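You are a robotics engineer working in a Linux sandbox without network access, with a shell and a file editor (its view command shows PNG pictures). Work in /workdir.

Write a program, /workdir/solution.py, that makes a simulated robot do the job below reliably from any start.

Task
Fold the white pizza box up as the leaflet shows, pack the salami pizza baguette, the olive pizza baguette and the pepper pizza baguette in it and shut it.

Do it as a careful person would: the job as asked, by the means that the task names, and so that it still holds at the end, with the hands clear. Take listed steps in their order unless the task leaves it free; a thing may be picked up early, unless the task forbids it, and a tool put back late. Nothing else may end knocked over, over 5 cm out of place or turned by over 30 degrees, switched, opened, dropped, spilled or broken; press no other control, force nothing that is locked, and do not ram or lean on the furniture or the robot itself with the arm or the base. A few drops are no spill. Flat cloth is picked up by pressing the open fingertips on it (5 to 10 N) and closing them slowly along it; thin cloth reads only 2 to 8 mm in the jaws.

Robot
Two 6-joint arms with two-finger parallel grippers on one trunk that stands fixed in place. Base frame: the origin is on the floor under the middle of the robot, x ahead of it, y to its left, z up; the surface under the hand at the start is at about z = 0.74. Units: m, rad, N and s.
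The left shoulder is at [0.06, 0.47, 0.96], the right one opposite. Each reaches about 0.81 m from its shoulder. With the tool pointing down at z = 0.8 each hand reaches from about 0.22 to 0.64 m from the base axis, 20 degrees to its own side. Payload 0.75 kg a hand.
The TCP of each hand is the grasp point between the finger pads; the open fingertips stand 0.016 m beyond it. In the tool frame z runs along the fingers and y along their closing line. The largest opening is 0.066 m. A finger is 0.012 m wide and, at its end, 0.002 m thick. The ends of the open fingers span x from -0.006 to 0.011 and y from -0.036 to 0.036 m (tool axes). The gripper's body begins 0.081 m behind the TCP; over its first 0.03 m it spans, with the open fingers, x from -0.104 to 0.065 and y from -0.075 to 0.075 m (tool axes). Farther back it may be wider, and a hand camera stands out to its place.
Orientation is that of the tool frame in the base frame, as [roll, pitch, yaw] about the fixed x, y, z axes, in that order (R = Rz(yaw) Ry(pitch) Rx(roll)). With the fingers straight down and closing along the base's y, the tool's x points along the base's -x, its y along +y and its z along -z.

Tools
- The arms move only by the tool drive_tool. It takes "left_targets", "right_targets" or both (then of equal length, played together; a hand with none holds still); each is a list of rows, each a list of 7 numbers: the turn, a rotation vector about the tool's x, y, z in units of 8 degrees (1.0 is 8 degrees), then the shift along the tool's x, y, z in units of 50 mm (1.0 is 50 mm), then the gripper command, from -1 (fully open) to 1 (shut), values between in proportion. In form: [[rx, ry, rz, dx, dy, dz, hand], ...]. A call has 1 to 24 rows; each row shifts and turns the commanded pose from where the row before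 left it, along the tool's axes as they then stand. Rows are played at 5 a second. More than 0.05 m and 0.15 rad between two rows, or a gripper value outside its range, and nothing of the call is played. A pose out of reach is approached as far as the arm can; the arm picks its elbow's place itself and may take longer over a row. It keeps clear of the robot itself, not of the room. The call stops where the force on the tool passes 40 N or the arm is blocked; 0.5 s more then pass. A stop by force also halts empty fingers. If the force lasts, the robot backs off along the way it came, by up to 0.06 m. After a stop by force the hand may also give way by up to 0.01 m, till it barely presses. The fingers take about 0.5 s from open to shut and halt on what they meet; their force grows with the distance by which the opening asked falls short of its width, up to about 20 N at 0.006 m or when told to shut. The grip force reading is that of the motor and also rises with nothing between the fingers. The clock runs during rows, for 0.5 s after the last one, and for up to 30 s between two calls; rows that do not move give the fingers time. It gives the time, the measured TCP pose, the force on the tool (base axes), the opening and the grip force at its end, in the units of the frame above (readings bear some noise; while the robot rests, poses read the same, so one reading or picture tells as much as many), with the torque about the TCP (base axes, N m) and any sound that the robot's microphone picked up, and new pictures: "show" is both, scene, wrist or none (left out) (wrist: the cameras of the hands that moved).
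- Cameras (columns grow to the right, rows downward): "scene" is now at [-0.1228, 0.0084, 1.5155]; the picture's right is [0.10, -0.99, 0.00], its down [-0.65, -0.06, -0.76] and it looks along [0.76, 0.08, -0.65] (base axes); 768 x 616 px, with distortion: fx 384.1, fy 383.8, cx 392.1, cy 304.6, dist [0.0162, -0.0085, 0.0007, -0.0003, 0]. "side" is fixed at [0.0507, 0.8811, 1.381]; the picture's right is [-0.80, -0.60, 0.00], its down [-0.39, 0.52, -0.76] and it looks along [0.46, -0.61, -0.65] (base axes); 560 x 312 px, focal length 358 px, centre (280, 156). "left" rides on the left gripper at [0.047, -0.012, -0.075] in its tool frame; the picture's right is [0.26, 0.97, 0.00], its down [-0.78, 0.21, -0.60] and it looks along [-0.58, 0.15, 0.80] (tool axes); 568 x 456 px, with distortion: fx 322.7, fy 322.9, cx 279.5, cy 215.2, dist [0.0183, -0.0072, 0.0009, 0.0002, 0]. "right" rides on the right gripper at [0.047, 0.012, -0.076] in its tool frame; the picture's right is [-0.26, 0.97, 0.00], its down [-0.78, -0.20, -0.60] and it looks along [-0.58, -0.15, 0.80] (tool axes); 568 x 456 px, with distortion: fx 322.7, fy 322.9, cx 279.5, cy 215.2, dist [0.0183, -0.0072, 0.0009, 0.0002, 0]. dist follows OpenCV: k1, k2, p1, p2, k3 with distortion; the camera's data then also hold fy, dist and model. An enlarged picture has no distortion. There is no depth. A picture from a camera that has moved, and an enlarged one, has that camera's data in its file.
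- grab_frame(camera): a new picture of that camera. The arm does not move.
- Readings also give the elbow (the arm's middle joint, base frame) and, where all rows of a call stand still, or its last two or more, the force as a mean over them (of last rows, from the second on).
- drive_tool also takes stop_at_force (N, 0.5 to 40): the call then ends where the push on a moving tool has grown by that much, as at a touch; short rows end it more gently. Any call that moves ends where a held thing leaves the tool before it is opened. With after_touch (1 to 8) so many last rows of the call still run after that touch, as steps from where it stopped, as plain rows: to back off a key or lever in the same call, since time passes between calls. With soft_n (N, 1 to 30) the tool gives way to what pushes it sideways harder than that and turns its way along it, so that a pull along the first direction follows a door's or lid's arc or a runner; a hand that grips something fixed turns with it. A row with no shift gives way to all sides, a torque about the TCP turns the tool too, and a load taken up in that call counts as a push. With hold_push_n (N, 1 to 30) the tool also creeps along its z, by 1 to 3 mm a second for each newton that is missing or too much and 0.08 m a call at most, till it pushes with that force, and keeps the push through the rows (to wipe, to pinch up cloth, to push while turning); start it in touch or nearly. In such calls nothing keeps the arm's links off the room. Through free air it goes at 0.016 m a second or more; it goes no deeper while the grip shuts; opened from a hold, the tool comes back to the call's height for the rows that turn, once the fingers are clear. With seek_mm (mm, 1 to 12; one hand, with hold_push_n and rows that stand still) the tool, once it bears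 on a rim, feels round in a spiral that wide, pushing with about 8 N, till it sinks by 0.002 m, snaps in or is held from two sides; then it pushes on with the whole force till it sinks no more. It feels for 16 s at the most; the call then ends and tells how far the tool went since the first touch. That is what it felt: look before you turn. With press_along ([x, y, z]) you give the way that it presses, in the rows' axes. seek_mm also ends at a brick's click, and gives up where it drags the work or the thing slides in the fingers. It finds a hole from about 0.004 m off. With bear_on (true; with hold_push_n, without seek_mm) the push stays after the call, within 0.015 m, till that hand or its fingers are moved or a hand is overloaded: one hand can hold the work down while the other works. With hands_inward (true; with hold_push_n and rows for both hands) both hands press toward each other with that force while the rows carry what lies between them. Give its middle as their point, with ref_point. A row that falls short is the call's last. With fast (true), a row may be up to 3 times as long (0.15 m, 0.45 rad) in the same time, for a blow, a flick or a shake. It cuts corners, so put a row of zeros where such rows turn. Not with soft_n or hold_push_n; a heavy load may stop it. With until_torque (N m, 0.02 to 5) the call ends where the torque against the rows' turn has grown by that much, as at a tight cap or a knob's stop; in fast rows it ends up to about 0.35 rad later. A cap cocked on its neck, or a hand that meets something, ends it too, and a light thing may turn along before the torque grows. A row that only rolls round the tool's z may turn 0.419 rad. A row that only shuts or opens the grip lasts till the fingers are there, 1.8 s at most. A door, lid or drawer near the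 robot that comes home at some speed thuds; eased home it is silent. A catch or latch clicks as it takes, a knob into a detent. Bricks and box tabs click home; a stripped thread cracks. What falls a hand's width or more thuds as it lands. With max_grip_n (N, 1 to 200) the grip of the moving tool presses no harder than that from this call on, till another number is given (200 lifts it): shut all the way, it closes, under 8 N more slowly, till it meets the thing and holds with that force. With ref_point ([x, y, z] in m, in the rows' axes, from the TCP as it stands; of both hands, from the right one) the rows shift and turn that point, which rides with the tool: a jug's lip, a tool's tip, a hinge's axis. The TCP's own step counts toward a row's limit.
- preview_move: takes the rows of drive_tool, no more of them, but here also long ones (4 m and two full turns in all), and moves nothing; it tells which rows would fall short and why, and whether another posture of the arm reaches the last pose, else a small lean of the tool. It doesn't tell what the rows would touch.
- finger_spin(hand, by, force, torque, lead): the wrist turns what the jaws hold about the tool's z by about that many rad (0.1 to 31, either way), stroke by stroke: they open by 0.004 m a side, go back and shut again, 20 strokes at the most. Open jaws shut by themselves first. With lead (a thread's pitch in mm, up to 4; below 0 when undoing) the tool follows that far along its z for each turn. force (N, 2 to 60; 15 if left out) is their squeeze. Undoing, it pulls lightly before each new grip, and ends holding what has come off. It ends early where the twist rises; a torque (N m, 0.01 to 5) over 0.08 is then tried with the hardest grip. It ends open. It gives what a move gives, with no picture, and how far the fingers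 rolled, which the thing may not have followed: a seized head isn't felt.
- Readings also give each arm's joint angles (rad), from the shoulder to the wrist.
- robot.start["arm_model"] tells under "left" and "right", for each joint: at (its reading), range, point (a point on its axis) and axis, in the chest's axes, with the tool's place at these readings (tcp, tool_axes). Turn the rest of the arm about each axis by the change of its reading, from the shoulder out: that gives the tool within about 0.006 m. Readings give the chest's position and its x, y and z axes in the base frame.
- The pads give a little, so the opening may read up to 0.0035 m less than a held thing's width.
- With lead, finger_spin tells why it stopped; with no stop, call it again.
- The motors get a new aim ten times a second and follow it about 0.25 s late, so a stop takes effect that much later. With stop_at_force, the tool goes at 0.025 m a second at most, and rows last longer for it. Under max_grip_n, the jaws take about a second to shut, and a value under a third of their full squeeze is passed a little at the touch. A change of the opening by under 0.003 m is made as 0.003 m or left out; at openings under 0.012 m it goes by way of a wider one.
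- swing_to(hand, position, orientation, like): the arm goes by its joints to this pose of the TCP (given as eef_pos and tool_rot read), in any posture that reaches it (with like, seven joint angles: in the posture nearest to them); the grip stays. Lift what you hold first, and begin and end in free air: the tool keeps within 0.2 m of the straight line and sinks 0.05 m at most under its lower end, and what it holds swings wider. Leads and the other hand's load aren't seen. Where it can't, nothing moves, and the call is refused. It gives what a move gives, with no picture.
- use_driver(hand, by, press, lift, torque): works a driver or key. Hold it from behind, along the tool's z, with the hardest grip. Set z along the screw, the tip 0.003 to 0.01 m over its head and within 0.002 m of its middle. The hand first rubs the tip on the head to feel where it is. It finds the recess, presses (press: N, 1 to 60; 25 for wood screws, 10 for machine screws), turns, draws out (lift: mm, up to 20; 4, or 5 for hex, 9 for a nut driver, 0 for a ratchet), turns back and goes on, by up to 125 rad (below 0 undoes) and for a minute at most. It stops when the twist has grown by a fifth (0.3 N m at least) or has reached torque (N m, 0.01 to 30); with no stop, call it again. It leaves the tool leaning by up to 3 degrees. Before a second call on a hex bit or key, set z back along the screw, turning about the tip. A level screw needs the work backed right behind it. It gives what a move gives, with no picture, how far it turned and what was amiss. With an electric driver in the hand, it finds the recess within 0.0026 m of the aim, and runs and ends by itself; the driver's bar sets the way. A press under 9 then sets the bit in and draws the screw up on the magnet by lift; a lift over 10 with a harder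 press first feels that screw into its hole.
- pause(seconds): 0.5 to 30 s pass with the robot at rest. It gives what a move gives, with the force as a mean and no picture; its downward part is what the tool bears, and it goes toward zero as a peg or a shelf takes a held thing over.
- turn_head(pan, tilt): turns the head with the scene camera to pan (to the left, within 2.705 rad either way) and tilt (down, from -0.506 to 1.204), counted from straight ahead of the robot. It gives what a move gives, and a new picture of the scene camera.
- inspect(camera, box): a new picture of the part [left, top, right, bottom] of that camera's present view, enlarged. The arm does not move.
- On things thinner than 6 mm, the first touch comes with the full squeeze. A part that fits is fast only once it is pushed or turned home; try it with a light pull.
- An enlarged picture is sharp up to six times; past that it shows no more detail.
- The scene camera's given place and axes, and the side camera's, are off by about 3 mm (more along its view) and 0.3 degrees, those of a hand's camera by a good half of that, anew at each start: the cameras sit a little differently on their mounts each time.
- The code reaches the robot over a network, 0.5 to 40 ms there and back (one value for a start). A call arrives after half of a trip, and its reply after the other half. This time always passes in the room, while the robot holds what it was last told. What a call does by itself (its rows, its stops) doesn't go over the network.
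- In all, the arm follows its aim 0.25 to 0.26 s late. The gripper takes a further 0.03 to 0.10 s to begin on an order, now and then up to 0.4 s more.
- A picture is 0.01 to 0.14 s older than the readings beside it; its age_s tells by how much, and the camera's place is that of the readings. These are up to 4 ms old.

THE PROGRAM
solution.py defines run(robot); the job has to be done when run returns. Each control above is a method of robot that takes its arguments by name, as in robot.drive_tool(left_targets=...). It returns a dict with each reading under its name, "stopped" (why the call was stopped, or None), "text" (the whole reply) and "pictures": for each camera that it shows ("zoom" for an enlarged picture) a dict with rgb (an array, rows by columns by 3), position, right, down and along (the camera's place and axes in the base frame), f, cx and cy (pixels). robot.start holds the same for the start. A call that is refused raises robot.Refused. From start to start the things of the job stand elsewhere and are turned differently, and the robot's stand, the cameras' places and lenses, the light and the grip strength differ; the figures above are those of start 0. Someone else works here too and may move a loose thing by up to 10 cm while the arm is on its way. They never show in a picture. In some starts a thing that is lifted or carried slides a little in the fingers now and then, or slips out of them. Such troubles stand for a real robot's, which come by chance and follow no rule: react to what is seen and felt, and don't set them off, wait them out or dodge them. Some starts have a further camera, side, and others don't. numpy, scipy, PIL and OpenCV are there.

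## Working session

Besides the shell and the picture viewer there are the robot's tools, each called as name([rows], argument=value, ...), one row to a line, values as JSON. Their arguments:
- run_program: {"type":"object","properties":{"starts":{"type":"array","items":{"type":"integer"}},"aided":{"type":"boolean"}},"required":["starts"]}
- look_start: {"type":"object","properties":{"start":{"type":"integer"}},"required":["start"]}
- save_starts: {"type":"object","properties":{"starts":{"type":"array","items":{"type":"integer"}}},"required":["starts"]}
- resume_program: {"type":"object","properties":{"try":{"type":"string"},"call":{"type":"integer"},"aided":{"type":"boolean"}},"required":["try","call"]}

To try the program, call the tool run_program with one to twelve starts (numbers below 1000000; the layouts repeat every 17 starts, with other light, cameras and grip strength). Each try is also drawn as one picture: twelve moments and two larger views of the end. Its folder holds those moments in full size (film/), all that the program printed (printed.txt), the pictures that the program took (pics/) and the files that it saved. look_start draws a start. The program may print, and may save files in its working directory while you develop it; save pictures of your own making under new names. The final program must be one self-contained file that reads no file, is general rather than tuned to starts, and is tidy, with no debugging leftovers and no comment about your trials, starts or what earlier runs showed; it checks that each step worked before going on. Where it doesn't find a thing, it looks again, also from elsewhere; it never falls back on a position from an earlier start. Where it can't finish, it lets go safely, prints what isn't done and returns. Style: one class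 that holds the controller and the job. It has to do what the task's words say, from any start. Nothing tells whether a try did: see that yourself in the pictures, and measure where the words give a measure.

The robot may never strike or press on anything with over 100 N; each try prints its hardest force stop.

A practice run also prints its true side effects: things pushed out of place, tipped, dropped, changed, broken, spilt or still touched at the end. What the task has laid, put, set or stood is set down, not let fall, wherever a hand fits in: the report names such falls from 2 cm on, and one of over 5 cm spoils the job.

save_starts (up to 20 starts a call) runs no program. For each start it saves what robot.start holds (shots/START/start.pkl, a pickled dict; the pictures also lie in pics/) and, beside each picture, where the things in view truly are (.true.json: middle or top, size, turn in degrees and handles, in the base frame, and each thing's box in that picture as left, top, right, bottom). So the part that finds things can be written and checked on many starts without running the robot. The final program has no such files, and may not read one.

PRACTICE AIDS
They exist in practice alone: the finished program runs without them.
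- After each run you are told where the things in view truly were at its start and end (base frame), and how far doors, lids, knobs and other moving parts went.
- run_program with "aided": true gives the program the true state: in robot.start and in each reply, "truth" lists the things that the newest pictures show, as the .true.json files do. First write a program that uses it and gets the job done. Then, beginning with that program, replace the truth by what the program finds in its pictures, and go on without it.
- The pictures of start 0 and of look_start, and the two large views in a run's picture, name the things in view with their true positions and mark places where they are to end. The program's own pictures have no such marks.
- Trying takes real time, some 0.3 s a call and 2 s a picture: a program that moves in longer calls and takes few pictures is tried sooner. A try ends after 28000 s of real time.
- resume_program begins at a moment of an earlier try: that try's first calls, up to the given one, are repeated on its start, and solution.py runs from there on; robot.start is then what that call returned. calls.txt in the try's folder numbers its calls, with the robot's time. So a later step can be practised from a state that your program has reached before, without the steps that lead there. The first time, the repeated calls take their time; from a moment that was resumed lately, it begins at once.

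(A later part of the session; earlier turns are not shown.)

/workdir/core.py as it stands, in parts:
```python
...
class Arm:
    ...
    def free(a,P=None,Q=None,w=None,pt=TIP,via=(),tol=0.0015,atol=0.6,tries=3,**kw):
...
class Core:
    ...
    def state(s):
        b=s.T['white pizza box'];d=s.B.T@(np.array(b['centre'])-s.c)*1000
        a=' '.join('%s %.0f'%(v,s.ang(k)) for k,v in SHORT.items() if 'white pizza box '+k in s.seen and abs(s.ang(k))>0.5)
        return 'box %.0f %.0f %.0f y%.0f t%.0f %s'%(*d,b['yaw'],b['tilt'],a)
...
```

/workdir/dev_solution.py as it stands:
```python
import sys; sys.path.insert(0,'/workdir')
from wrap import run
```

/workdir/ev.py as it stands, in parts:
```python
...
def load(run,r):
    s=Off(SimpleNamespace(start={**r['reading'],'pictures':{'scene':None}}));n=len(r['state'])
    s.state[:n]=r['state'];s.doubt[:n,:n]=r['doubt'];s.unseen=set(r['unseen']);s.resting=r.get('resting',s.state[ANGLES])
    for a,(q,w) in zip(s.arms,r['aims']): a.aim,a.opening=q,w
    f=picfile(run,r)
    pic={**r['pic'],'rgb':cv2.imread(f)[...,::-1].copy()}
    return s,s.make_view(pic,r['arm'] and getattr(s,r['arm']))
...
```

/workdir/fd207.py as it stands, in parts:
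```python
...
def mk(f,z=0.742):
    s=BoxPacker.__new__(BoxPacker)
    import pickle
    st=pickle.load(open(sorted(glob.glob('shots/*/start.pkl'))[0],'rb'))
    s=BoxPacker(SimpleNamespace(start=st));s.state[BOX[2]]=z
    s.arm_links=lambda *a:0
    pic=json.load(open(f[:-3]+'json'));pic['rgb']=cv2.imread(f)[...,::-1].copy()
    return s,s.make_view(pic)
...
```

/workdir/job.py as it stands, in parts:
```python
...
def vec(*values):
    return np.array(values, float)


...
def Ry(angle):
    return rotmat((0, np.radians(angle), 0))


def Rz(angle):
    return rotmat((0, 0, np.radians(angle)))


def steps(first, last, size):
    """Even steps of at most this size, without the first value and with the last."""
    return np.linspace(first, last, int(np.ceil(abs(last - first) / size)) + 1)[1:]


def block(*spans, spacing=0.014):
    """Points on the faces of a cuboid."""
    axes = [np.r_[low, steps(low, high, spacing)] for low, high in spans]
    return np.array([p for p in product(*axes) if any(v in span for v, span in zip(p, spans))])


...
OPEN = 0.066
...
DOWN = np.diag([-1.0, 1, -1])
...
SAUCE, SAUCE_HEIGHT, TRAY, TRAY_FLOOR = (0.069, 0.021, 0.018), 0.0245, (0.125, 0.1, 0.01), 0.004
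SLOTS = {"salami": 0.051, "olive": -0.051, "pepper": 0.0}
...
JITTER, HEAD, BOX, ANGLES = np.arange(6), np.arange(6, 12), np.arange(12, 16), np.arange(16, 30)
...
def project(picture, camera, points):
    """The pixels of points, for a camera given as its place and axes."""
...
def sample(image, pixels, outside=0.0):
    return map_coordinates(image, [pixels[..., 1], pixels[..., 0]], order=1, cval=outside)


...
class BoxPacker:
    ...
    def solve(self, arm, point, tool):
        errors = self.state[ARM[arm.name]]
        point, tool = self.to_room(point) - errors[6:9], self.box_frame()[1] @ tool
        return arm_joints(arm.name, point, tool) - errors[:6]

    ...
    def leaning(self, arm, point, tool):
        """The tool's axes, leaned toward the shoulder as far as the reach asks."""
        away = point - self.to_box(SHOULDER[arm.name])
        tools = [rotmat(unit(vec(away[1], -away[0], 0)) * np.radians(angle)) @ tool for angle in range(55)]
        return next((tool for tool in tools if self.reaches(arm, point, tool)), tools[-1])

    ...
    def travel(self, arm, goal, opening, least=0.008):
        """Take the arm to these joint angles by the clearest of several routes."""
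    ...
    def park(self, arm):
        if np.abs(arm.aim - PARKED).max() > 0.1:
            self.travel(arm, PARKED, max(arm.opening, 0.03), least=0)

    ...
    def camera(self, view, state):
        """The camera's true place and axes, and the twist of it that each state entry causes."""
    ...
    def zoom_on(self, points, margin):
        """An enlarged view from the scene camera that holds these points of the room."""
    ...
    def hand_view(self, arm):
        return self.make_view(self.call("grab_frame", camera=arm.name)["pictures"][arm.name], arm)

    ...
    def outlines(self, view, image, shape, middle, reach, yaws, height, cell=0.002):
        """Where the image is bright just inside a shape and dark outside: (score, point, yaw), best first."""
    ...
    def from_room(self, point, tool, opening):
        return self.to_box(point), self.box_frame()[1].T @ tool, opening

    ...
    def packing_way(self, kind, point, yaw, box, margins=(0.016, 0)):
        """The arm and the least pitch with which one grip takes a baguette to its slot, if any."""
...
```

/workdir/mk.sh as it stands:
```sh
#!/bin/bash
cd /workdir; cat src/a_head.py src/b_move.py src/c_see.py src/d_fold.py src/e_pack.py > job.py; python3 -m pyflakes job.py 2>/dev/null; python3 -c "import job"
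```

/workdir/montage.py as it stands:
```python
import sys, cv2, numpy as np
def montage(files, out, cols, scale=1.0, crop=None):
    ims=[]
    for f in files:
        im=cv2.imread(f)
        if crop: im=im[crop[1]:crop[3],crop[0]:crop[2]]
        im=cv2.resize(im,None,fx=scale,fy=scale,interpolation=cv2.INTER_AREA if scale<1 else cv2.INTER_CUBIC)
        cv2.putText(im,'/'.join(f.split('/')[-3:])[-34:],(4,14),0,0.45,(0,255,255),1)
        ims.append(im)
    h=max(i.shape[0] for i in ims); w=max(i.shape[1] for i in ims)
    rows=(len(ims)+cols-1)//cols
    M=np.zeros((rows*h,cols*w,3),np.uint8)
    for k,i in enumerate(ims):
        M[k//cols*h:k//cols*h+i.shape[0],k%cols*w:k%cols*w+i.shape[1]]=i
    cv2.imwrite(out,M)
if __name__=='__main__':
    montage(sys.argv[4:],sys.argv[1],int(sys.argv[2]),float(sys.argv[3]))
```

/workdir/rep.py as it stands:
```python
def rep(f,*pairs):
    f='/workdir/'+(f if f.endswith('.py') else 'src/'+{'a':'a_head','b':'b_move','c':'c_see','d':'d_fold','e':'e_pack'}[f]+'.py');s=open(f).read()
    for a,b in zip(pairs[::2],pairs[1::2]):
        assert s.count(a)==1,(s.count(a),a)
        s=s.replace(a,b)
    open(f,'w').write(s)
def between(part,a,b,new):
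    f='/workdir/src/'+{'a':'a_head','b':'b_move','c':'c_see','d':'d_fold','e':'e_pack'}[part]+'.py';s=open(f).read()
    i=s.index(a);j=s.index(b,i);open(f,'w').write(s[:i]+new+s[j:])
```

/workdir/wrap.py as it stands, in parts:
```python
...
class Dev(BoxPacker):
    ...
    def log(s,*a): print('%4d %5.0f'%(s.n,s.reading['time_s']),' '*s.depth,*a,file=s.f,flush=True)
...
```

```bash
cd /workdir; python3 - <<'E'
from rep import rep, between
between('c','    def find_food(self):','        around = self.tray[0]','''    def topping(self, view, point, yaw):
        """The kind of baguette that a view shows at a place; None if there is no cheese on it."""
        spots = block((-0.055, 0.055), (-0.012, 0.012), (SAUCE_HEIGHT, SAUCE_HEIGHT), 0.001)
        pixels = project(view.picture, self.camera(view, self.state), point + spots @ Rz(yaw).T)
        red, green, blue = (sample(view.rgb[..., k], pixels) for k in range(3))
        if np.mean((green > 1.15 * blue) & (red < 1.4 * green)) < 0.12:
            return None
        if np.mean((green > 1.15 * blue) & (red < green) & (red < 0.8 * np.percentile(red, 80))) > 0.07:
            return "pepper"
        return "salami" if np.mean(red > 1.6 * green) > 0.42 else "olive"

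    def baguettes(self, view, middle):
        """The best match for each kind of baguette round a point, as (point, yaw)."""
        matches = self.outlines(view, view.sauce, SAUCE, middle, 0.32, np.arange(0, 180, 4), SAUCE_HEIGHT)
        found = {self.topping(view, point, yaw): (point, yaw) for score, point, yaw in matches[::-1] if score > 0.22}
        return {kind: found[kind] for kind in SLOTS if kind in found}

    def find_food(self):
        """The baguettes by kind, and the tray under or beside them."""
        middle = vec(0.5, (self.free[0] + self.state[BOX[1]]) / 2 - 0.04, self.state[BOX[2]])
        view = self.food_view = self.zoom_on(middle + np.outer((-1, 1), (0, 0.12, 0)), 0.24)
        food = self.baguettes(view, middle)
''')
rep('c','''        spots = block((-0.055, 0.055), (-0.012, 0.012), (SAUCE_HEIGHT, SAUCE_HEIGHT), 0.001)
''','''        spots = np.array(list(product(steps(-0.055, 0.055, 0.001), steps(-0.012, 0.012, 0.001), [SAUCE_HEIGHT])))
''','''        return food
''','''        return food

    def seek_food(self, kind):
        """The baguettes. If this kind isn't among them, the right hand's camera looks down on the tray."""
        food, arm = self.find_food(), self.right
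        if kind not in food:
            middle = self.tray[0] if self.tray else vec(0.45, self.free[0] - 0.1, self.state[BOX[2]])
            point, tool, _ = self.from_room(middle + (-0.11, 0, 0.17), Ry(15) @ DOWN, OPEN)
            self.travel(arm, self.solve(arm, point, self.leaning(arm, point, tool)), OPEN)
            food = {**self.baguettes(self.hand_view(arm), middle), **food}
            self.park(arm)
        if kind not in food:
            raise RuntimeError(f"the {kind} baguette is not to be seen")
        return food
''')
rep('e','''        food = self.find_food()
        wanted = {name: food[name] for name in SLOTS if name in food and name not in self.placed}
        if kind not in wanted:
            raise RuntimeError(f"the {kind} baguette is not to be seen")
''','''        wanted = {name: at for name, at in self.seek_food(kind).items() if name not in self.placed}
''','''            wanted = self.find_food()
        way = kind in wanted and self.packing_way(''','''            wanted = self.seek_food(kind)
        way = self.packing_way(''')
E
./mk.sh; grep -n "def steps" -A4 job.py; grep -n "^PARKED\|^DOWN\|^JOINT_" job.py; awk 'length>119' job.py; cat wrap.py | head -150
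```

```text
64:def steps(first, last, size):
65-    """Even steps of at most this size, without the first value and with the last."""
66-    return np.linspace(first, last, int(np.ceil(abs(last - first) / size)) + 1)[1:]
67-
68-
88:JOINT_RANGE = np.radians([[-170, -100, 14, -172, 6, -172], [170, 69, 170, 172, 124, 172]])
89:JOINT_GRACE = np.outer((-1, 1), np.radians([0, 1, 0, 0, 2, 12]))
90:JOINT_EASE = np.radians([[-170, -90, 34, -170, 21, -170], [170, 65.5, 165, 170, 120, 170]])
91:PARKED = np.radians([-28, -14, 104, 0, 90, 0])
94:DOWN = np.diag([-1.0, 1, -1])
106:JOINT_STRIDE = np.radians([4, 4, 6, 8, 7, 8])
"""dev wrapper round job.py: logs against the truth, checkpoints for resume_program"""
import json,glob,pickle,traceback,time,os
from job import *
import job,boxm
np.set_printoptions(precision=1,suppress=True,linewidth=190)
CFG=json.load(open('/workdir/dev.json'))
TN=lambda h:'white pizza box '+h.replace('near wing','left lid wing').replace('far wing','right lid wing').replace('near','left').replace('far','right').replace('flap','lid flap')
SH=dict(zip(HINGE,'NS FS NB FB NF FF FW WT IW BW LID NW FWi FL'.split()))
TRACE='''drag survey drag_blank raise_side roll_wall tip_blank crease_wall lower_lid take restore_blank fold_back_ear fold_front_ear fold_ears raise_front lock_front hold_box release_box raise_lid
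fold_wing fold_flap arrange make_room fetch_box drag_tray grasp_baguette pack shut_lid push_lid back_off approach pinch carry crease let_go press_down park regain find_box'''.split()
def short(a):
    if isinstance(a,SimpleNamespace): return getattr(a,'name','view')
    if isinstance(a,(str,int)): return str(a)
    if isinstance(a,float): return '%.3g'%a
    if isinstance(a,tuple) and len(a)==3 and isinstance(a[0],np.ndarray): return str((a[0]*1000).round())
    if isinstance(a,(tuple,np.ndarray)) and len(a) in(2,3) and np.isscalar(a[0]): return str((np.array(a)*1000).round())
    return ''
class Dev(BoxPacker):
    def __init__(s,robot):
        s.f=open('log.txt','w');s.n=0;s.T={};s.depth=0;s.rec=[];s.first=0;s.adepth=0
        super().__init__(robot);s.see(robot.start) if 0 else s.note(robot.start)
    def log(s,*a): print('%4d %5.0f'%(s.n,s.reading['time_s']),' '*s.depth,*a,file=s.f,flush=True)
    def note(s,r):
        if r.get('truth'):
            s.now={t['name']:t for t in r['truth']};s.T.update(s.now)
    def call(s,control,**k):
        s.n+=1
        try: r=super().call(control,**k)
        except RuntimeError: s.n-=CFG.get('refused_uncounted',0);raise
        s.note(r)
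        extra=[l for l in r['text'].split('\n') if l and not l.startswith(('left_','right_','time_s','chest','head pan','left joints','right joints','stops so'))]
        if control in('drive_tool','swing_to') and (extra or r.get('stopped')): s.log('  text:',r.get('stopped'),str(extra)[:300])
        return r
    def play(s,arms,courses,*a,**k):
        try: return super().play(arms,courses,*a,**k)
        finally:
            for arm in arms:
                p,R,_=s.hand(arm,s.joints(arm));P,Q,w=s.hand(arm)
                s.rec.append(dict(kind='lag',n=s.n,arm=arm.name,aim=arm.aim.copy(),sent=arm.sent.copy(),way=arm.way.copy(),q=s.joints(arm),by=[f.name for f in traceback.extract_stack()][-8:-1],adrift=arm.adrift,z=p[2]))
                s.log('  .',arm.name[0],'%d'%len(courses[0]),'at',(p*1000).round(1),'off',((p-P)*1000).round(1),'%.1f°'%np.degrees(np.linalg.norm(rotvec(R.T@Q))),'w %.1f/%.0f'%(s.width(arm)*1000,w*1000),'F',np.array(s.read(arm,'contact_force')).round(),' '.join(x for x in k if x!='may_stop'))
            if CFG.get('film') and any(f.name in CFG['film'] for f in traceback.extract_stack()) and traceback.extract_stack()[-2].name!='travel':
                s.call('inspect',camera='scene',box=s.dbox());s.log('   film',s.truth_line())
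    def dbox(s):
        sc=s.scene;cam=np.array(sc['position']),np.array([sc['right'],sc['down'],sc['along']]).T
        px=project(sc,cam,s.card_points());return np.clip([px.min(0)-25,px.max(0)+25],0,(768,616)).astype(int).ravel().tolist()
    def true_state(s):
        if 'white pizza box' not in getattr(s,'now',{}): return None
        c,B=boxm.true_box(s.now);return np.r_[c,np.radians(heading(B[:,0]))],{h:s.now[TN(h)]['now'] for h in HINGE if TN(h) in s.now}
    def truth_line(s):
        t=s.true_state()
        if not t: return ''
        return 'true box %s %.1f '%((t[0][:2]*1000).round(),np.degrees(t[0][3]))+' '.join('%s%.*f'%(SH[h],int(SH[h] in('FW','WT','IW')),a) for h,a in t[1].items() if abs(a)>2)
    def refine(s,*a):
        r=super().refine(*a);s.share=r[2];return r
    def keep(s,kind,view,*args):
        s.rec.append(dict(kind=kind,n=s.n,thumb=view.picture['rgb'][::40,::40].copy(),pic={k:v for k,v in view.picture.items() if k!='rgb'},arm=view.arm and view.arm.name,reading={k:v for k,v in s.reading.items() if k not in('pictures','truth')},state=s.state.copy(),doubt=s.doubt.copy(),unseen=set(s.unseen),resting=s.resting.copy(),args=args,truth=s.true_state(),things=getattr(s,'now',None),aims=[(a.aim.copy(),a.opening) for a in s.arms]))
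    def fit_box(s,view,*a):
        if s.T:
            for h in sorted(s.unseen) if len(s.unseen)<9 else []:
                if TN(h) not in s.now:
                    now=s.now;sc=s.scene;cam=np.array(sc['position']),np.array([sc['right'],sc['down'],sc['along']]).T
                    px=project(sc,cam,s.card_points()[CARD_PANEL==NAMES.index(h)].mean(0));s.call('inspect',camera='scene',box=np.clip([px-28,px+28],0,(768,616)).astype(int).ravel().tolist());s.now={**now,**s.now}
        s.keep('box',view,*a);t0=time.process_time();before=s.state[BOX].copy();ok=super().fit_box(view,*a);t=s.true_state();A=s.angles();bad=False
        line='LOOK %s %.2f (%.1fs) box %s %.1f'%('ok' if ok else 'FAIL',s.share,time.process_time()-t0,(s.state[BOX[:2]]*1000).round(),np.degrees(s.state[BOX[3]]))
        if t:
            e=s.state[BOX]-t[0];line+=' err %s %.1f |'%((e[:2]*1000).round(1),np.degrees(e[3]))
            line+=' '.join('%s %.0f/%s%s'%(SH[h],A[h],'%.0f'%t[1][h] if h in t[1] else '?','!!' if abs(A[h]-t[1].get(h,A[h]))>7 else '') for h in HINGE if abs(A[h])>3 or abs(t[1].get(h,0))>3)
            if CFG.get('oracle') and (ok or a[0]>0.03):
                for h,v in t[1].items():
                    if abs(A[h]-v)>7: s.state[HINGE[h]]=s.resting[HINGE[h]-ANGLES[0]]=np.radians(v)
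                if np.hypot(*e[:2])>0.006 or abs(e[3])>0.03: s.state[BOX]=t[0];line+=' BOX!!'
                ok=True
        else: line+=' |'+' '.join('%s %.0f'%(SH[h],A[h]) for h in HINGE if abs(A[h])>3)
        s.log(line,'unseen %s'%[SH[h] for h in s.unseen] if s.unseen else '');return ok
    def fit_hand(s,view):
        s.keep('hand',view);t0=time.process_time();q=s.joints(view.arm);p=s.hand(view.arm,q)[0];ok=super().fit_hand(view)
        s.log('HAND %s %s %.2f (%.1fs) tip moved %s'%(view.arm.name,'ok' if ok else 'FAIL',s.share,time.process_time()-t0,((s.hand(view.arm,q)[0]-p)*1000).round(1)),'joints',np.degrees(s.state[ARM[view.arm.name][:6]]).round(1),'base',(s.state[ARM[view.arm.name][6:9]]*1000).round(1));return ok
    def make_view(s,*a): s.view=super().make_view(*a);return s.view
    def measure_table(s,view): s.keep('table',view);super().measure_table(view);s.log('TABLE edge %.3f free %s'%(s.edge,np.round(s.free,3).tolist()))
    def find_food(s):
        food=super().find_food();s.keep('food',s.view,s.free,s.tray);out=[]
        for k,v in [*food.items(),('tray',s.tray)]:
            t=getattr(s,'now',{}).get('baking tray' if k=='tray' else k+' pizza baguette')
            if v: out.append('%s %s %.0f'%(k,(v[0][:2]*1000).round(),v[1])+(' err %s %.0f'%(((v[0][:2]-t['centre'][:2])*1000).round(),(v[1]-t['yaw']+45)%90-45) if t else ''))
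        s.log('FOOD',' | '.join(out));return food
    def sight_baguette(s,view,p,y,*a):
        s.keep('sight',view,p,y);r=super().sight_baguette(view,p,y,*a);s.log('SIGHT moved',((r[0]-p)*1000).round(1),r[1]-y);return r
    def attempt(s,aim,done,step):
        names=[p[0] for p in s.plan()];top=s.adepth==0;k=names.index(aim) if top else -1
        if top and k<s.first: return
        if top and k>CFG.get('until',99): raise SystemExit
        if top and k>s.first: s.checkpoint(k)
        s.adepth+=1;s.log('==' if top else '--',k,aim)
        def logged():
            try: step()
            except RuntimeError as e: s.log('MISS',e,'<',' < '.join(f.name for f in traceback.extract_tb(e.__traceback__)[::-1] if f.name not in('traced','logged','<lambda>')));raise
        try: super().attempt(aim,done,logged)
        finally: s.adepth-=1
    def back_off(s):
        s.misses=getattr(s,'misses',0)+1
        if s.misses>CFG.get('misses',99):
            s.call('inspect',camera='scene',box=s.dbox());s.log('   film',s.truth_line());raise SystemExit
        super().back_off()
    def checkpoint(s,k):
        s.call('pause',seconds=0.5);r=s.reading
        d={n:v for n,v in s.__dict__.items() if n not in('robot','f','reading','rec','view','misses')};d['first']=k
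        pickle.dump(d,open('ck_%.1f_%.4f_%.4f.pkl'%(r['time_s'],r['left_eef_pos'][0],r['right_eef_pos'][1]),'wb'));s.log('CHECKPOINT',k,'call',s.n)
    def raise_front(s):
        if s.__dict__.pop('raised',0): return
        super().raise_front();s.raised=1;s.checkpoint(5);del s.raised
    def resume(s):
        r=s.reading;key=lambda f:(lambda t,a,b:abs(t-r['time_s'])/3+abs(a-r['left_eef_pos'][0])*300+abs(b-r['right_eef_pos'][1])*300)(*map(float,f.split('ck_')[1][:-4].split('_')))
        f=min(glob.glob('/workdir/runs/*/ck_*.pkl'),key=key);s.__dict__.update(pickle.load(open(f,'rb')));s.log('resume',f,key(f))
def tracer(name):
    def traced(s,*a,**k):
        s.log(name,*[x for x in map(short,a) if x]);s.depth+=1
        try: return getattr(base,name)(s,*a,**k)
        finally: s.depth-=1
    return traced
base=Dev
Dev=type('Dev',(base,),{n:tracer(n) for n in TRACE if hasattr(base,n) and n not in('regain','park')})
if CFG.get('exp'): exec(open('/workdir/'+CFG['exp']).read())
def run(robot):
    if robot.start['time_s']>0.5: robot.start.setdefault('pictures',{}).setdefault('scene',None)
    s=Dev(robot)
    try:
        if robot.start['time_s']>0.5: s.resume()
        s.run()
    except SystemExit: print('dev stop at call',s.n)
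    except Exception: s.log(traceback.format_exc());print('CRASH',traceback.format_exc()[-300:])
    pickle.dump(s.rec,open('rec.pkl','wb'))
```

```bash
cd /workdir; cat > fdchk.py <<'E'
import os
os.environ['OMP_NUM_THREADS']='1'
import pickle
from fd207 import *
cv2.setNumThreads(1)
def one(f):
    s,v=mk(f);return f,s.baguettes(v,vec(0.5,-0.05,0.742))
if __name__=='__main__':
    from multiprocessing import Pool
    rows=pickle.load(open('fdrows.pkl','rb'));old={}
    for f,score,point,cheese,t,n in rows: old.setdefault(f,{}).setdefault(['salami','olive','pepper'][np.argmax(t)],point)
    n=0
    for f,new in Pool(2).map(one,list(old)):
        n+=len(new)
        if set(new)!=set(old[f]) or any(np.abs(new[k][0]-old[f][k]).max()>0.003 for k in new): print(f,{k:v[0][:2].round(3).tolist() for k,v in new.items()},'OLD',{k:v[:2].round(3).tolist() for k,v in old[f].items()})
    print(len(old),n)
E
python3 fdchk.py
cat > exp_seek.py <<'E'
_B=Dev
class Dev(_B):
    def find_food(s):
        food=super().find_food()
        return {} if getattr(s,'blind',0) else food
    def seek_food(s,kind):
        s.blind=1
        try: food=super().seek_food(kind)
        finally: s.blind=0
        for k,v in food.items():
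            t=s.T.get(k+' pizza baguette');s.log('HANDFOOD',k,(v[0][:2]*1000).round(),v[1],'err',((v[0][:2]-t['centre'][:2])*1000).round(),(v[1]-t['yaw']+45)%90-45)
            print(k,((v[0][:2]-t['centre'][:2])*1000).round())
        return food
    def survey(s):
        super().survey();s.seek_food('olive')
E
cp dev.json dev_old.json; echo '{"oracle":false,"misses":2,"until":0,"exp":"exp_seek.py"}' > dev.json; cp dev_solution.py solution.py
```

```text
runs/078_start90/pics/695_zoom.png {'salami': [0.433, 0.225], 'olive': [0.311, 0.215], 'pepper': [0.373, 0.221]} OLD {'salami': [0.433, 0.225], 'pepper': [0.373, 0.221]}
runs/078_start90/pics/711_zoom.png {'salami': [0.433, 0.225], 'olive': [0.311, 0.215], 'pepper': [0.373, 0.221]} OLD {'salami': [0.433, 0.225], 'pepper': [0.373, 0.221]}
runs/078_start93/pics/644_zoom.png {'salami': [0.437, 0.203], 'olive': [0.311, 0.199], 'pepper': [0.377, 0.205]} OLD {'salami': [0.437, 0.203], 'pepper': [0.377, 0.205]}
runs/087_start174/pics/647_zoom.png {'salami': [0.443, 0.195], 'olive': [0.317, 0.203], 'pepper': [0.383, 0.197]} OLD {'pepper': [0.383, 0.197], 'salami': [0.317, 0.203]}
runs/092_start207/pics/535_zoom.png {'salami': [0.431, 0.097], 'olive': [0.403, -0.139], 'pepper': [0.483, -0.151]} OLD {'salami': [0.431, 0.097], 'pepper': [0.483, -0.151]}
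runs/092_start207/pics/560_zoom.png {'salami': [0.431, 0.097], 'olive': [0.403, -0.139], 'pepper': [0.483, -0.151]} OLD {'salami': [0.431, 0.097], 'pepper': [0.483, -0.151]}
309 927
```

run_program(starts=[207,284,209,204], aided=true)

```text
start 207: the program ran to its end; ended at 68 s after 34 calls; force stops 0; side effects: none; picture: runs/093_start207/film.png
truly, at the start (base frame, m): white pizza box middle [0.459, 0.186, 0.741], turned -13.0 degrees; salami pizza baguette middle [0.436, -0.161, 0.754], turned -95.0 degrees; white pizza box inside top [0.459, 0.188, 0.743], turned -13.0 degrees; olive pizza baguette middle [0.515, -0.174, 0.754], turned -97.0 degrees; pepper pizza baguette middle [0.594, -0.187, 0.754], turned -99.0 degrees; white pizza box left front ear middle [0.302, 0.085, 0.741], turned to -0.0 degrees (shut 90.0, open 0.0); white pizza box left side middle [0.331, 0.215, 0.741], turned to 0.0 degrees (shut 90.0, open 0.0); white pizza box front wall middle [0.43, 0.058, 0.741], turned to -0.0 degrees (shut 90.0, open 0.0); white pizza box wall top middle [0.424, 0.031, 0.741], turned to -0.0 degrees (shut 90.0, open 0.0); white pizza box inner wall middle [0.418, 0.004, 0.741], turned to 0.0 degrees (shut 90.0, open 0.0); white pizza box left back ear middle [0.36, 0.342, 0.741], turned to 0.0 degrees (shut 90.0, open 0.0); white pizza box right front ear middle [0.558, 0.028, 0.741], turned to -0.0 degrees (shut 90.0, open 0.0); white pizza box back wall middle [0.488, 0.314, 0.741], turned to -0.0 degrees (shut 90.0, open 0.0); white pizza box right side middle [0.587, 0.157, 0.741], turned to 0.0 degrees (shut 90.0, open 0.0); baking tray middle [0.515, -0.174, 0.746], turned -97.0 degrees; white pizza box right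 back ear middle [0.615, 0.285, 0.741], turned to 0.0 degrees (shut 90.0, open 0.0)
truly, at the end (base frame, m): white pizza box middle [0.459, 0.186, 0.741], turned -13.0 degrees; salami pizza baguette middle [0.436, -0.161, 0.754], turned -95.0 degrees; white pizza box inside top [0.459, 0.188, 0.743], turned -13.0 degrees; olive pizza baguette middle [0.515, -0.174, 0.754], turned -97.0 degrees; pepper pizza baguette middle [0.594, -0.187, 0.754], turned -99.0 degrees; white pizza box left lid wing middle [0.397, 0.467, 0.741], turned to 0.0 degrees (shut 90.0, open 0.0); blue t-shirt middle [0.49, -0.445, 0.779], its own corners (two of the hem, then the upper outer ends) [[0.409, -0.44, 0.746], [0.485, -0.422, 0.745], [0.507, -0.543, 0.745], [0.429, -0.372, 0.747]], the middle of its top edge [0.582, -0.498, 0.746], 17% lying open; white tub middle [0.481, -0.455, 0.777], turned -90.0 degrees; green shorts middle [0.476, 0.818, 0.777], its own corners (two of the hem, then the upper outer ends) [[0.424, 0.826, 0.745], [0.429, 0.709, 0.745], [0.538, 0.695, 0.747], [0.564, 0.844, 0.747]], the middle of its top edge [0.493, 0.74, 0.745], 18% lying open; red tub middle [0.476, 0.808, 0.777], turned -90.0 degrees; white pizza box lid flap middle [0.542, 0.556, 0.741], turned to 0.0 degrees (shut 90.0, open 0.0); white pizza box left back ear middle [0.36, 0.342, 0.741], turned to 0.0 degrees (shut 90.0, open 0.0); white pizza box lid middle [0.515, 0.437, 0.741], turned to 0.0 degrees (shut 90.0, open 0.0)
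truly, parts that move: white pizza box left front ear turns from 90 (shut) to 0 (open) degrees: -0 at the start, -0 to -0 on the way, -0 at the end; white pizza box left side turns from 90 (shut) to 0 (open) degrees: 0 at the start, 0 to 0 on the way, 0 at the end; white pizza box front wall turns from 90 (shut) to 0 (open) degrees: -0 at the start, -0 to -0 on the way, -0 at the end; white pizza box wall top turns from 90 (shut) to 0 (open) degrees: -0 at the start, -0 to -0 on the way, -0 at the end; white pizza box inner wall turns from 90 (shut) to 0 (open) degrees: 0 at the start, 0 to 0 on the way, 0 at the end; white pizza box left back ear turns from 90 (shut) to 0 (open) degrees: 0 at the start, 0 to 0 on the way, 0 at the end; white pizza box right front ear turns from 90 (shut) to 0 (open) degrees: -0 at the start, -0 to -0 on the way, -0 at the end; white pizza box back wall turns from 90 (shut) to 0 (open) degrees: -0 at the start, -0 to -0 on the way, -0 at the end
salami [5. 9.]
olive [4. 8.]
pepper [3. 9.]
dev stop at call 34

start 284: the program ran to its end; ended at 74 s after 35 calls; force stops 0; side effects: none; picture: runs/093_start284/film.png
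truly, at the start (base frame, m): white pizza box middle [0.452, 0.034, 0.741], turned -3.0 degrees; salami pizza baguette middle [0.438, -0.314, 0.754], turned -82.0 degrees; white pizza box inside top [0.452, 0.035, 0.743], turned -3.0 degrees; olive pizza baguette middle [0.518, -0.308, 0.754], turned -84.0 degrees; pepper pizza baguette middle [0.598, -0.303, 0.754], turned -86.0 degrees; white pizza box left side middle [0.321, 0.041, 0.741], turned to 0.0 degrees (shut 90.0, open 0.0); white pizza box left front ear middle [0.314, -0.092, 0.741], turned to -0.0 degrees (shut 90.0, open 0.0); white pizza box inner wall middle [0.442, -0.153, 0.741], turned to 0.0 degrees (shut 90.0, open 0.0); white pizza box front wall middle [0.445, -0.098, 0.741], turned to -0.0 degrees (shut 90.0, open 0.0); white pizza box left back ear middle [0.328, 0.171, 0.741], turned to 0.0 degrees (shut 90.0, open 0.0); white pizza box wall top middle [0.443, -0.125, 0.741], turned to -0.0 degrees (shut 90.0, open 0.0); white pizza box back wall middle [0.459, 0.165, 0.741], turned to -0.0 degrees (shut 90.0, open 0.0); baking tray middle [0.518, -0.308, 0.746], turned -84.0 degrees; white pizza box right side middle [0.583, 0.026, 0.741], turned to 0.0 degrees (shut 90.0, open 0.0); white pizza box right front ear middle [0.575, -0.106, 0.741], turned to -0.0 degrees (shut 90.0, open 0.0); white pizza box right back ear middle [0.59, 0.157, 0.741], turned to 0.0 degrees (shut 90.0, open 0.0)
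truly, at the end (base frame, m): white pizza box middle [0.452, 0.034, 0.741], turned -3.0 degrees; salami pizza baguette middle [0.438, -0.314, 0.754], turned -82.0 degrees; white pizza box inside top [0.452, 0.035, 0.743], turned -3.0 degrees; olive pizza baguette middle [0.518, -0.308, 0.754], turned -84.0 degrees; pepper pizza baguette middle [0.598, -0.303, 0.754], turned -86.0 degrees; blue t-shirt middle [0.49, -0.595, 0.779], its own corners (two of the hem, then the upper outer ends) [[0.41, -0.59, 0.746], [0.485, -0.572, 0.745], [0.507, -0.693, 0.745], [0.429, -0.522, 0.747]], the middle of its top edge [0.582, -0.648, 0.746], 17% lying open; green shorts middle [0.476, 0.668, 0.777], its own corners (two of the hem, then the upper outer ends) [[0.424, 0.676, 0.745], [0.429, 0.559, 0.745], [0.538, 0.545, 0.747], [0.565, 0.694, 0.747]], the middle of its top edge [0.493, 0.59, 0.745], 18% lying open; white tub middle [0.481, -0.605, 0.777], turned -90.0 degrees; red tub middle [0.476, 0.658, 0.777], turned -90.0 degrees; white pizza box lid flap middle [0.472, 0.412, 0.741], turned to 0.0 degrees (shut 90.0, open 0.0); white pizza box left lid wing middle [0.345, 0.3, 0.741], turned to 0.0 degrees (shut 90.0, open 0.0)
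truly, parts that move: white pizza box left side turns from 90 (shut) to 0 (open) degrees: 0 at the start, 0 to 0 on the way, 0 at the end; white pizza box left front ear turns from 90 (shut) to 0 (open) degrees: -0 at the start, -0 to -0 on the way, -0 at the end; white pizza box inner wall turns from 90 (shut) to 0 (open) degrees: 0 at the start, 0 to 0 on the way, 0 at the end; white pizza box front wall turns from 90 (shut) to 0 (open) degrees: -0 at the start, -0 to -0 on the way, -0 at the end; white pizza box left back ear turns from 90 (shut) to 0 (open) degrees: 0 at the start, 0 to 0 on the way, 0 at the end; white pizza box wall top turns from 90 (shut) to 0 (open) degrees: -0 at the start, -0 to -0 on the way, -0 at the end; white pizza box back wall turns from 90 (shut) to 0 (open) degrees: -0 at the start, -0 to -0 on the way, -0 at the end; white pizza box right side turns from 90 (shut) to 0 (open) degrees: 0 at the start, 0 to 0 on the way, 0 at the end
salami [-1. -3.]
olive [-1. -3.]
pepper [-3. -2.]
dev stop at call 35

start 209: the program ran to its end; ended at 73 s after 37 calls; force stops 0; side effects: none; picture: runs/093_start209/film.png
truly, at the start (base frame, m): white pizza box middle [0.474, 0.236, 0.741], turned -10.0 degrees; salami pizza baguette middle [0.466, -0.117, 0.754], turned -88.0 degrees; white pizza box inside top [0.475, 0.238, 0.743], turned -10.0 degrees; olive pizza baguette middle [0.546, -0.12, 0.754], turned -90.0 degrees; pepper pizza baguette middle [0.626, -0.123, 0.754], turned -92.0 degrees; white pizza box left side middle [0.345, 0.259, 0.741], turned to 0.0 degrees (shut 90.0, open 0.0); white pizza box left front ear middle [0.322, 0.128, 0.741], turned to -0.0 degrees (shut 90.0, open 0.0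); white pizza box inner wall middle [0.442, 0.052, 0.741], turned to 0.0 degrees (shut 90.0, open 0.0); white pizza box wall top middle [0.447, 0.079, 0.741], turned to -0.0 degrees (shut 90.0, open 0.0); white pizza box front wall middle [0.452, 0.107, 0.741], turned to -0.0 degrees (shut 90.0, open 0.0); white pizza box left back ear middle [0.368, 0.387, 0.741], turned to 0.0 degrees (shut 90.0, open 0.0); white pizza box back wall middle [0.497, 0.365, 0.741], turned to -0.0 degrees (shut 90.0, open 0.0); baking tray middle [0.546, -0.12, 0.746], turned -90.0 degrees; white pizza box right side middle [0.604, 0.213, 0.741], turned to 0.0 degrees (shut 90.0, open 0.0); white pizza box right front ear middle [0.58, 0.083, 0.741], turned to -0.0 degrees (shut 90.0, open 0.0); white pizza box left lid wing middle [0.4, 0.514, 0.741], turned to 0.0 degrees (shut 90.0, open 0.0)
truly, at the end (base frame, m): white pizza box middle [0.474, 0.236, 0.741], turned -10.0 degrees; salami pizza baguette middle [0.466, -0.117, 0.754], turned -88.0 degrees; white pizza box inside top [0.475, 0.238, 0.743], turned -10.0 degrees; olive pizza baguette middle [0.546, -0.12, 0.754], turned -90.0 degrees; pepper pizza baguette middle [0.626, -0.123, 0.754], turned -92.0 degrees; white pizza box left lid wing middle [0.4, 0.514, 0.741], turned to 0.0 degrees (shut 90.0, open 0.0); white pizza box left back ear middle [0.368, 0.387, 0.741], turned to 0.0 degrees (shut 90.0, open 0.0); blue t-shirt middle [0.49, -0.395, 0.779], its own corners (two of the hem, then the upper outer ends) [[0.409, -0.39, 0.746], [0.485, -0.372, 0.745], [0.506, -0.493, 0.745], [0.429, -0.322, 0.747]], the middle of its top edge [0.582, -0.448, 0.746], 17% lying open; white pizza box lid flap middle [0.54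, 0.609, 0.741], turned to 0.0 degrees (shut 90.0, open 0.0); white tub middle [0.481, -0.405, 0.777], turned -90.0 degrees; white pizza box lid middle [0.519, 0.489, 0.741], turned to 0.0 degrees (shut 90.0, open 0.0); green shorts middle [0.477, 0.867, 0.777], its own corners (two of the hem, then the upper outer ends) [[0.425, 0.876, 0.745], [0.43, 0.759, 0.745], [0.538, 0.744, 0.747], [0.565, 0.894, 0.747]], the middle of its top edge [0.493, 0.789, 0.745], 18% lying open; red tub middle [0.476, 0.858, 0.777], turned -90.0 degrees; white pizza box back wall middle [0.497, 0.365, 0.741], turned to -0.0 degrees (shut 90.0, open 0.0)
truly, parts that move: white pizza box left side turns from 90 (shut) to 0 (open) degrees: 0 at the start, 0 to 0 on the way, 0 at the end; white pizza box left front ear turns from 90 (shut) to 0 (open) degrees: -0 at the start, -0 to -0 on the way, -0 at the end; white pizza box inner wall turns from 90 (shut) to 0 (open) degrees: 0 at the start, 0 to 0 on the way, 0 at the end; white pizza box wall top turns from 90 (shut) to 0 (open) degrees: -0 at the start, -0 to -0 on the way, -0 at the end; white pizza box front wall turns from 90 (shut) to 0 (open) degrees: -0 at the start, -0 to -0 on the way, -0 at the end; white pizza box left back ear turns from 90 (shut) to 0 (open) degrees: 0 at the start, 0 to 0 on the way, 0 at the end; white pizza box back wall turns from 90 (shut) to 0 (open) degrees: -0 at the start, -0 to -0 on the way, -0 at the end; white pizza box right side turns from 90 (shut) to 0 (open) degrees: 0 at the start, 0 to 0 on the way, 0 at the end
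salami [ 1. -1.]
olive [-1. -2.]
pepper [-1. -3.]
dev stop at call 37

start 204: the program ran to its end; ended at 73 s after 37 calls; force stops 0; side effects: none; picture: runs/093_start204/film.png
truly, at the start (base frame, m): white pizza box middle [0.511, 0.233, 0.741], turned 8.0 degrees; salami pizza baguette middle [0.472, -0.099, 0.754], turned -87.0 degrees; white pizza box inside top [0.51, 0.234, 0.743], turned 8.0 degrees; olive pizza baguette middle [0.552, -0.1, 0.754], turned -89.0 degrees; pepper pizza baguette middle [0.633, -0.101, 0.754], turned -91.0 degrees; white pizza box left side middle [0.381, 0.215, 0.741], turned to 0.0 degrees (shut 90.0, open 0.0); white pizza box left back ear middle [0.363, 0.344, 0.741], turned to 0.0 degrees (shut 90.0, open 0.0); white pizza box back wall middle [0.493, 0.363, 0.741], turned to -0.0 degrees (shut 90.0, open 0.0); white pizza box left front ear middle [0.399, 0.084, 0.741], turned to -0.0 degrees (shut 90.0, open 0.0); white pizza box front wall middle [0.529, 0.103, 0.741], turned to -0.0 degrees (shut 90.0, open 0.0); white pizza box wall top middle [0.532, 0.075, 0.741], turned to -0.0 degrees (shut 90.0, open 0.0); white pizza box right side middle [0.64, 0.251, 0.741], turned to 0.0 degrees (shut 90.0, open 0.0); white pizza box left lid wing middle [0.355, 0.474, 0.741], turned to 0.0 degrees (shut 90.0, open 0.0); white pizza box inner wall middle [0.536, 0.048, 0.741], turned to 0.0 degrees (shut 90.0, open 0.0); white pizza box right back ear middle [0.622, 0.38, 0.741], turned to 0.0 degrees (shut 90.0, open 0.0); white pizza box lid middle [0.475, 0.488, 0.741], turned to 0.0 degrees (shut 90.0, open 0.0)
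truly, at the end (base frame, m): white pizza box middle [0.511, 0.233, 0.741], turned 8.0 degrees; salami pizza baguette middle [0.472, -0.099, 0.754], turned -87.0 degrees; white pizza box inside top [0.51, 0.234, 0.743], turned 8.0 degrees; olive pizza baguette middle [0.552, -0.1, 0.754], turned -89.0 degrees; pepper pizza baguette middle [0.633, -0.101, 0.754], turned -91.0 degrees; white pizza box left lid wing middle [0.355, 0.474, 0.741], turned to 0.0 degrees (shut 90.0, open 0.0); white pizza box lid flap middle [0.459, 0.608, 0.741], turned to 0.0 degrees (shut 90.0, open 0.0); white pizza box lid middle [0.475, 0.488, 0.741], turned to 0.0 degrees (shut 90.0, open 0.0); blue t-shirt middle [0.54, -0.395, 0.779], its own corners (two of the hem, then the upper outer ends) [[0.459, -0.39, 0.746], [0.535, -0.372, 0.745], [0.557, -0.493, 0.745], [0.479, -0.322, 0.747]], the middle of its top edge [0.632, -0.448, 0.746], 17% lying open; white pizza box left back ear middle [0.363, 0.344, 0.741], turned to 0.0 degrees (shut 90.0, open 0.0); white tub middle [0.531, -0.405, 0.777], turned -90.0 degrees; white pizza box right lid wing middle [0.595, 0.508, 0.741], turned to 0.0 degrees (shut 90.0, open 0.0); white pizza box back wall middle [0.493, 0.363, 0.741], turned to -0.0 degrees (shut 90.0, open 0.0)
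truly, parts that move: white pizza box left side turns from 90 (shut) to 0 (open) degrees: 0 at the start, 0 to 0 on the way, 0 at the end; white pizza box left back ear turns from 90 (shut) to 0 (open) degrees: 0 at the start, 0 to 0 on the way, 0 at the end; white pizza box back wall turns from 90 (shut) to 0 (open) degrees: -0 at the start, -0 to -0 on the way, -0 at the end; white pizza box left front ear turns from 90 (shut) to 0 (open) degrees: -0 at the start, -0 to -0 on the way, -0 at the end; white pizza box front wall turns from 90 (shut) to 0 (open) degrees: -0 at the start, -0 to -0 on the way, -0 at the end; white pizza box wall top turns from 90 (shut) to 0 (open) degrees: -0 at the start, -0 to -0 on the way, -0 at the end; white pizza box right side turns from 90 (shut) to 0 (open) degrees: 0 at the start, 0 to 0 on the way, 0 at the end; white pizza box left lid wing turns from 90 (shut) to 0 (open) degrees: 0 at the start, 0 to 0 on the way, 0 at the end
salami [5. 0.]
olive [5. 1.]
pepper [4. 0.]
dev stop at call 37
```

```bash
cd /workdir; cp job.py solution.py; cp dev_old.json dev.json; python3 dry2.py 2>&1 | tail -20; cat > ends.sh <<'E'
fs=""; for r in runs/$1_start*; do f=$(ls $r/pics | grep 'zoom.png' | sort -n | tail -1); fs="$fs $r/pics/$f"; done; echo $fs; python3 montage.py m1.png 4 0.52 $fs
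E
bash ends.sh 092
```

```text
L7 rows 3413 [425. 284.] [425. 194.] [435. 179.] [435. 179.] [420. 268.] tray r [-102.   90.] l0 l0 l26 tray r [102. -90.] [435. 179.] [470. 179.] 
   fold_front_ear hands 16; drag r room -22; lift_off r room -6; lower_lid r room 9; shut_lid hands 12; push_lid hands 14
L8 rows 3414 [402. 206.] [402. 190.] [410. 101.] [410. 170.] [378. 210.] tray r [-98. 110.] l0 l10 l26 tray r [  98. -110.] [418. 170.] 
   tip_blank r room -2; roll_wall l jump -22; raise_front/carry r jump -28; fold_wing l q2 -1; drag r room -13; lift_off r room 7; shut_lid hands 12; push_lid hands 14
L9 rows 3368 [402. 220.] [402. 190.] [410. 115.] [410. 170.] [378. 194.] tray r [-84.  80.] l26 l10 l0 tray r [ 84. -80.] [418. 170.] 
   tip_blank r room -2; roll_wall l jump -22; fold_wing l q2 -1; drag r room -8; lift_off r room 7; shut_lid hands 12; push_lid hands 14
L10 rows 3228 [402. 334.] [402. 244.] [410. 229.] [410. 229.] [378. 258.] tray r [-31.  30.] l26 l10 l0 tray r [ 31. -30.] [418. 229.] 
   tip_blank r room -2; roll_wall l jump -23; fold_front_ear hands 20; fold_wing l q2 2; descend l room 9; grasp_baguette l room 9; lower_lid r room 9; shut_lid hands 12; push_lid hands 14
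L11 rows 3348 [402. 211.] [402. 190.] [410. 106.] [410. 170.] [378. 215.] tray r [-105.  110.] l26 l10 l0 tray r [ 105. -110.] [418. 170.] 
   tip_blank r room -2; roll_wall l jump -22; fold_wing l q2 -1; drag r room -13; lift_off r room 7; shut_lid hands 12; push_lid hands 14
L12 rows 3299 [402.  95.] [375.  95.] [410. -70.] [410. 170.] [378. -71.] r0 r0 r0 [418.   5.] 
   fold_front_ear hands 19; tuck_front/travel hands 19; tuck_front hands 18; fold_wing l q2 -1; shut_lid hands 12; push_lid hands 14
L13 rows 3370 [430. 272.] [430. 190.] [440. 167.] [440. 170.] [425. 246.] tray r [-69.  80.] l0 l10 l26 tray r [ 69. -80.] [475. 170.] 
   fold_front_ear hands 14; drag r room -19; lift_off r room 1; lower_lid r room 9; shut_lid hands 12; push_lid hands 14
L14 rows 3170 [402. 178.] [402. 178.] [410.  13.] [410. 170.] [378.  12.] r18 r0 r26 [418.  88.] 
   fold_wing l q2 -1; shut_lid hands 12; push_lid hands 14
L15 rows 3355 [402. 265.] [402. 190.] [410. 160.] [410. 170.] [378. 249.] tray r [-127.   90.] l0 l10 l26 tray r [127. -90.] [418. 170.] 
   tip_blank r room -2; roll_wall l jump -22; fold_wing l q2 -1; drag r room -24; lift_off r room -6; lower_lid r room 9; shut_lid hands 12; push_lid hands 14
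L16 rows 3254 [402. 200.] [402. 190.] [410.  57.] [410. 170.] [378.  56.] tray r [-16.   0.] r26 r10 r26 [418. 132.] 
   roll_wall l jump -22; fold_wing l q2 -1; shut_lid hands 12; push_lid hands 14
runs/092_start204/pics/661_zoom.png runs/092_start205/pics/701_zoom.png runs/092_start207/pics/563_zoom.png runs/092_start209/pics/720_zoom.png runs/092_start211/pics/678_zoom.png runs/092_start212/pics/671_zoom.png runs/092_start214/pics/679_zoom.png runs/092_start217/pics/676_zoom.png runs/092_start218/pics/654_zoom.png runs/092_start220/pics/730_zoom.png runs/092_start284/pics/687_zoom.png runs/092_start301/pics/672_zoom.png
```

View /workdir/m1.png

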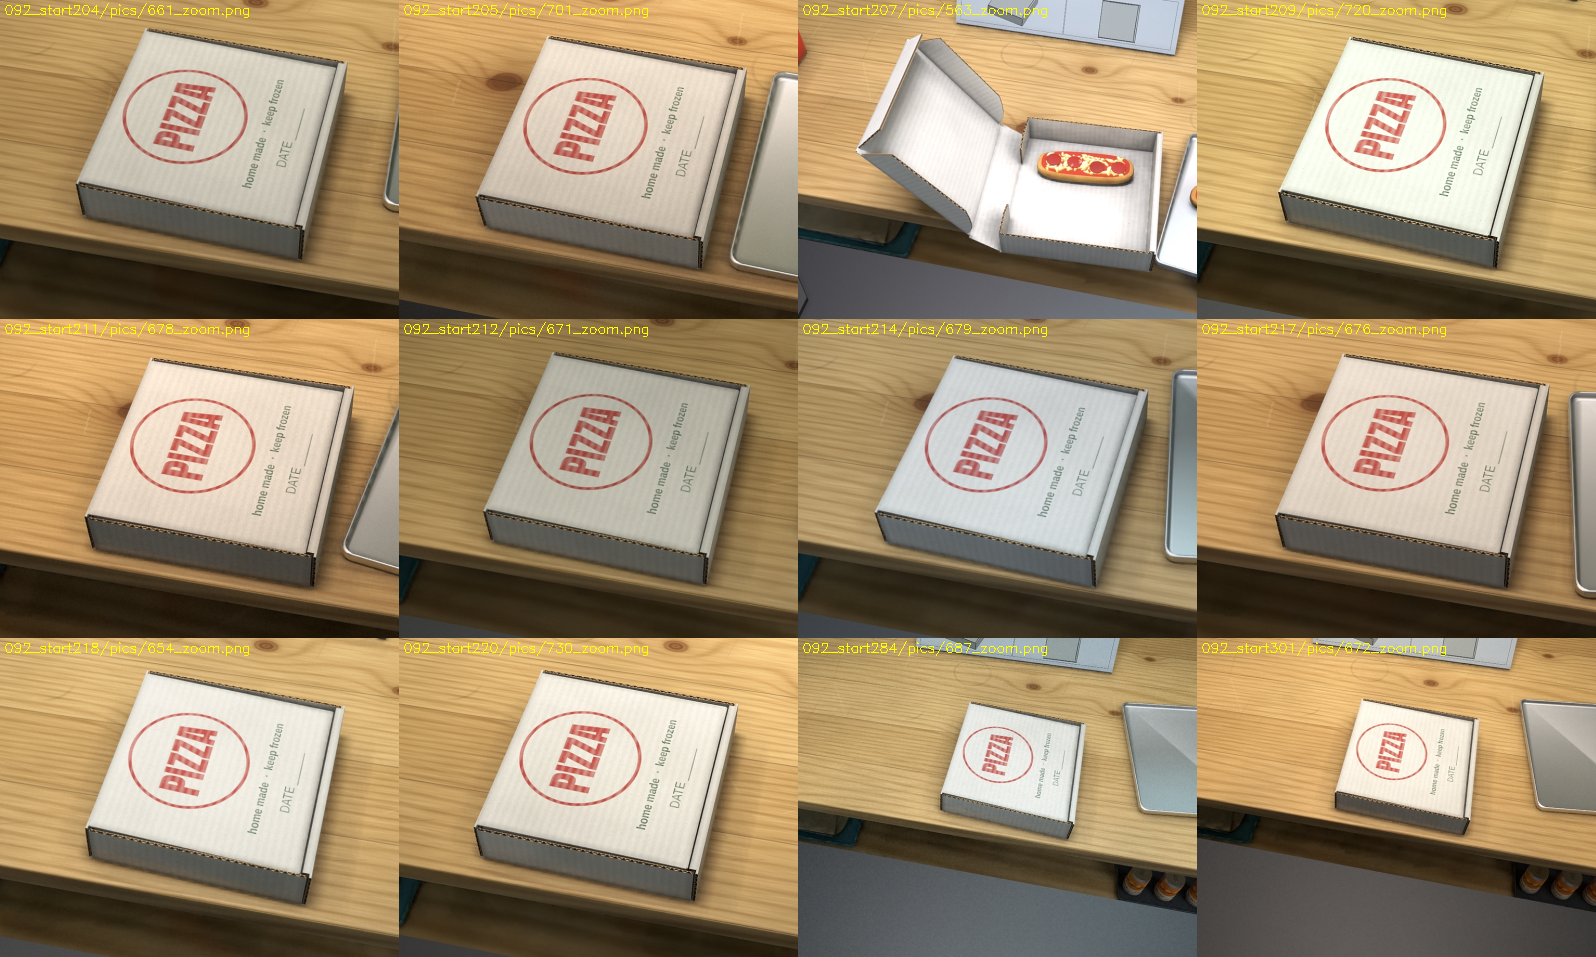

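```bash
cd /workdir; cp job.py job_ctx21a.py; rm -rf src_ctx21a; cp -r src src_ctx21a; cmp job.py solution.py; python3 -m pyflakes solution.py 2>&1 | head -3; wc -l solution.py
```

```text
python3.13: No module named pyflakes
1761 solution.py
```

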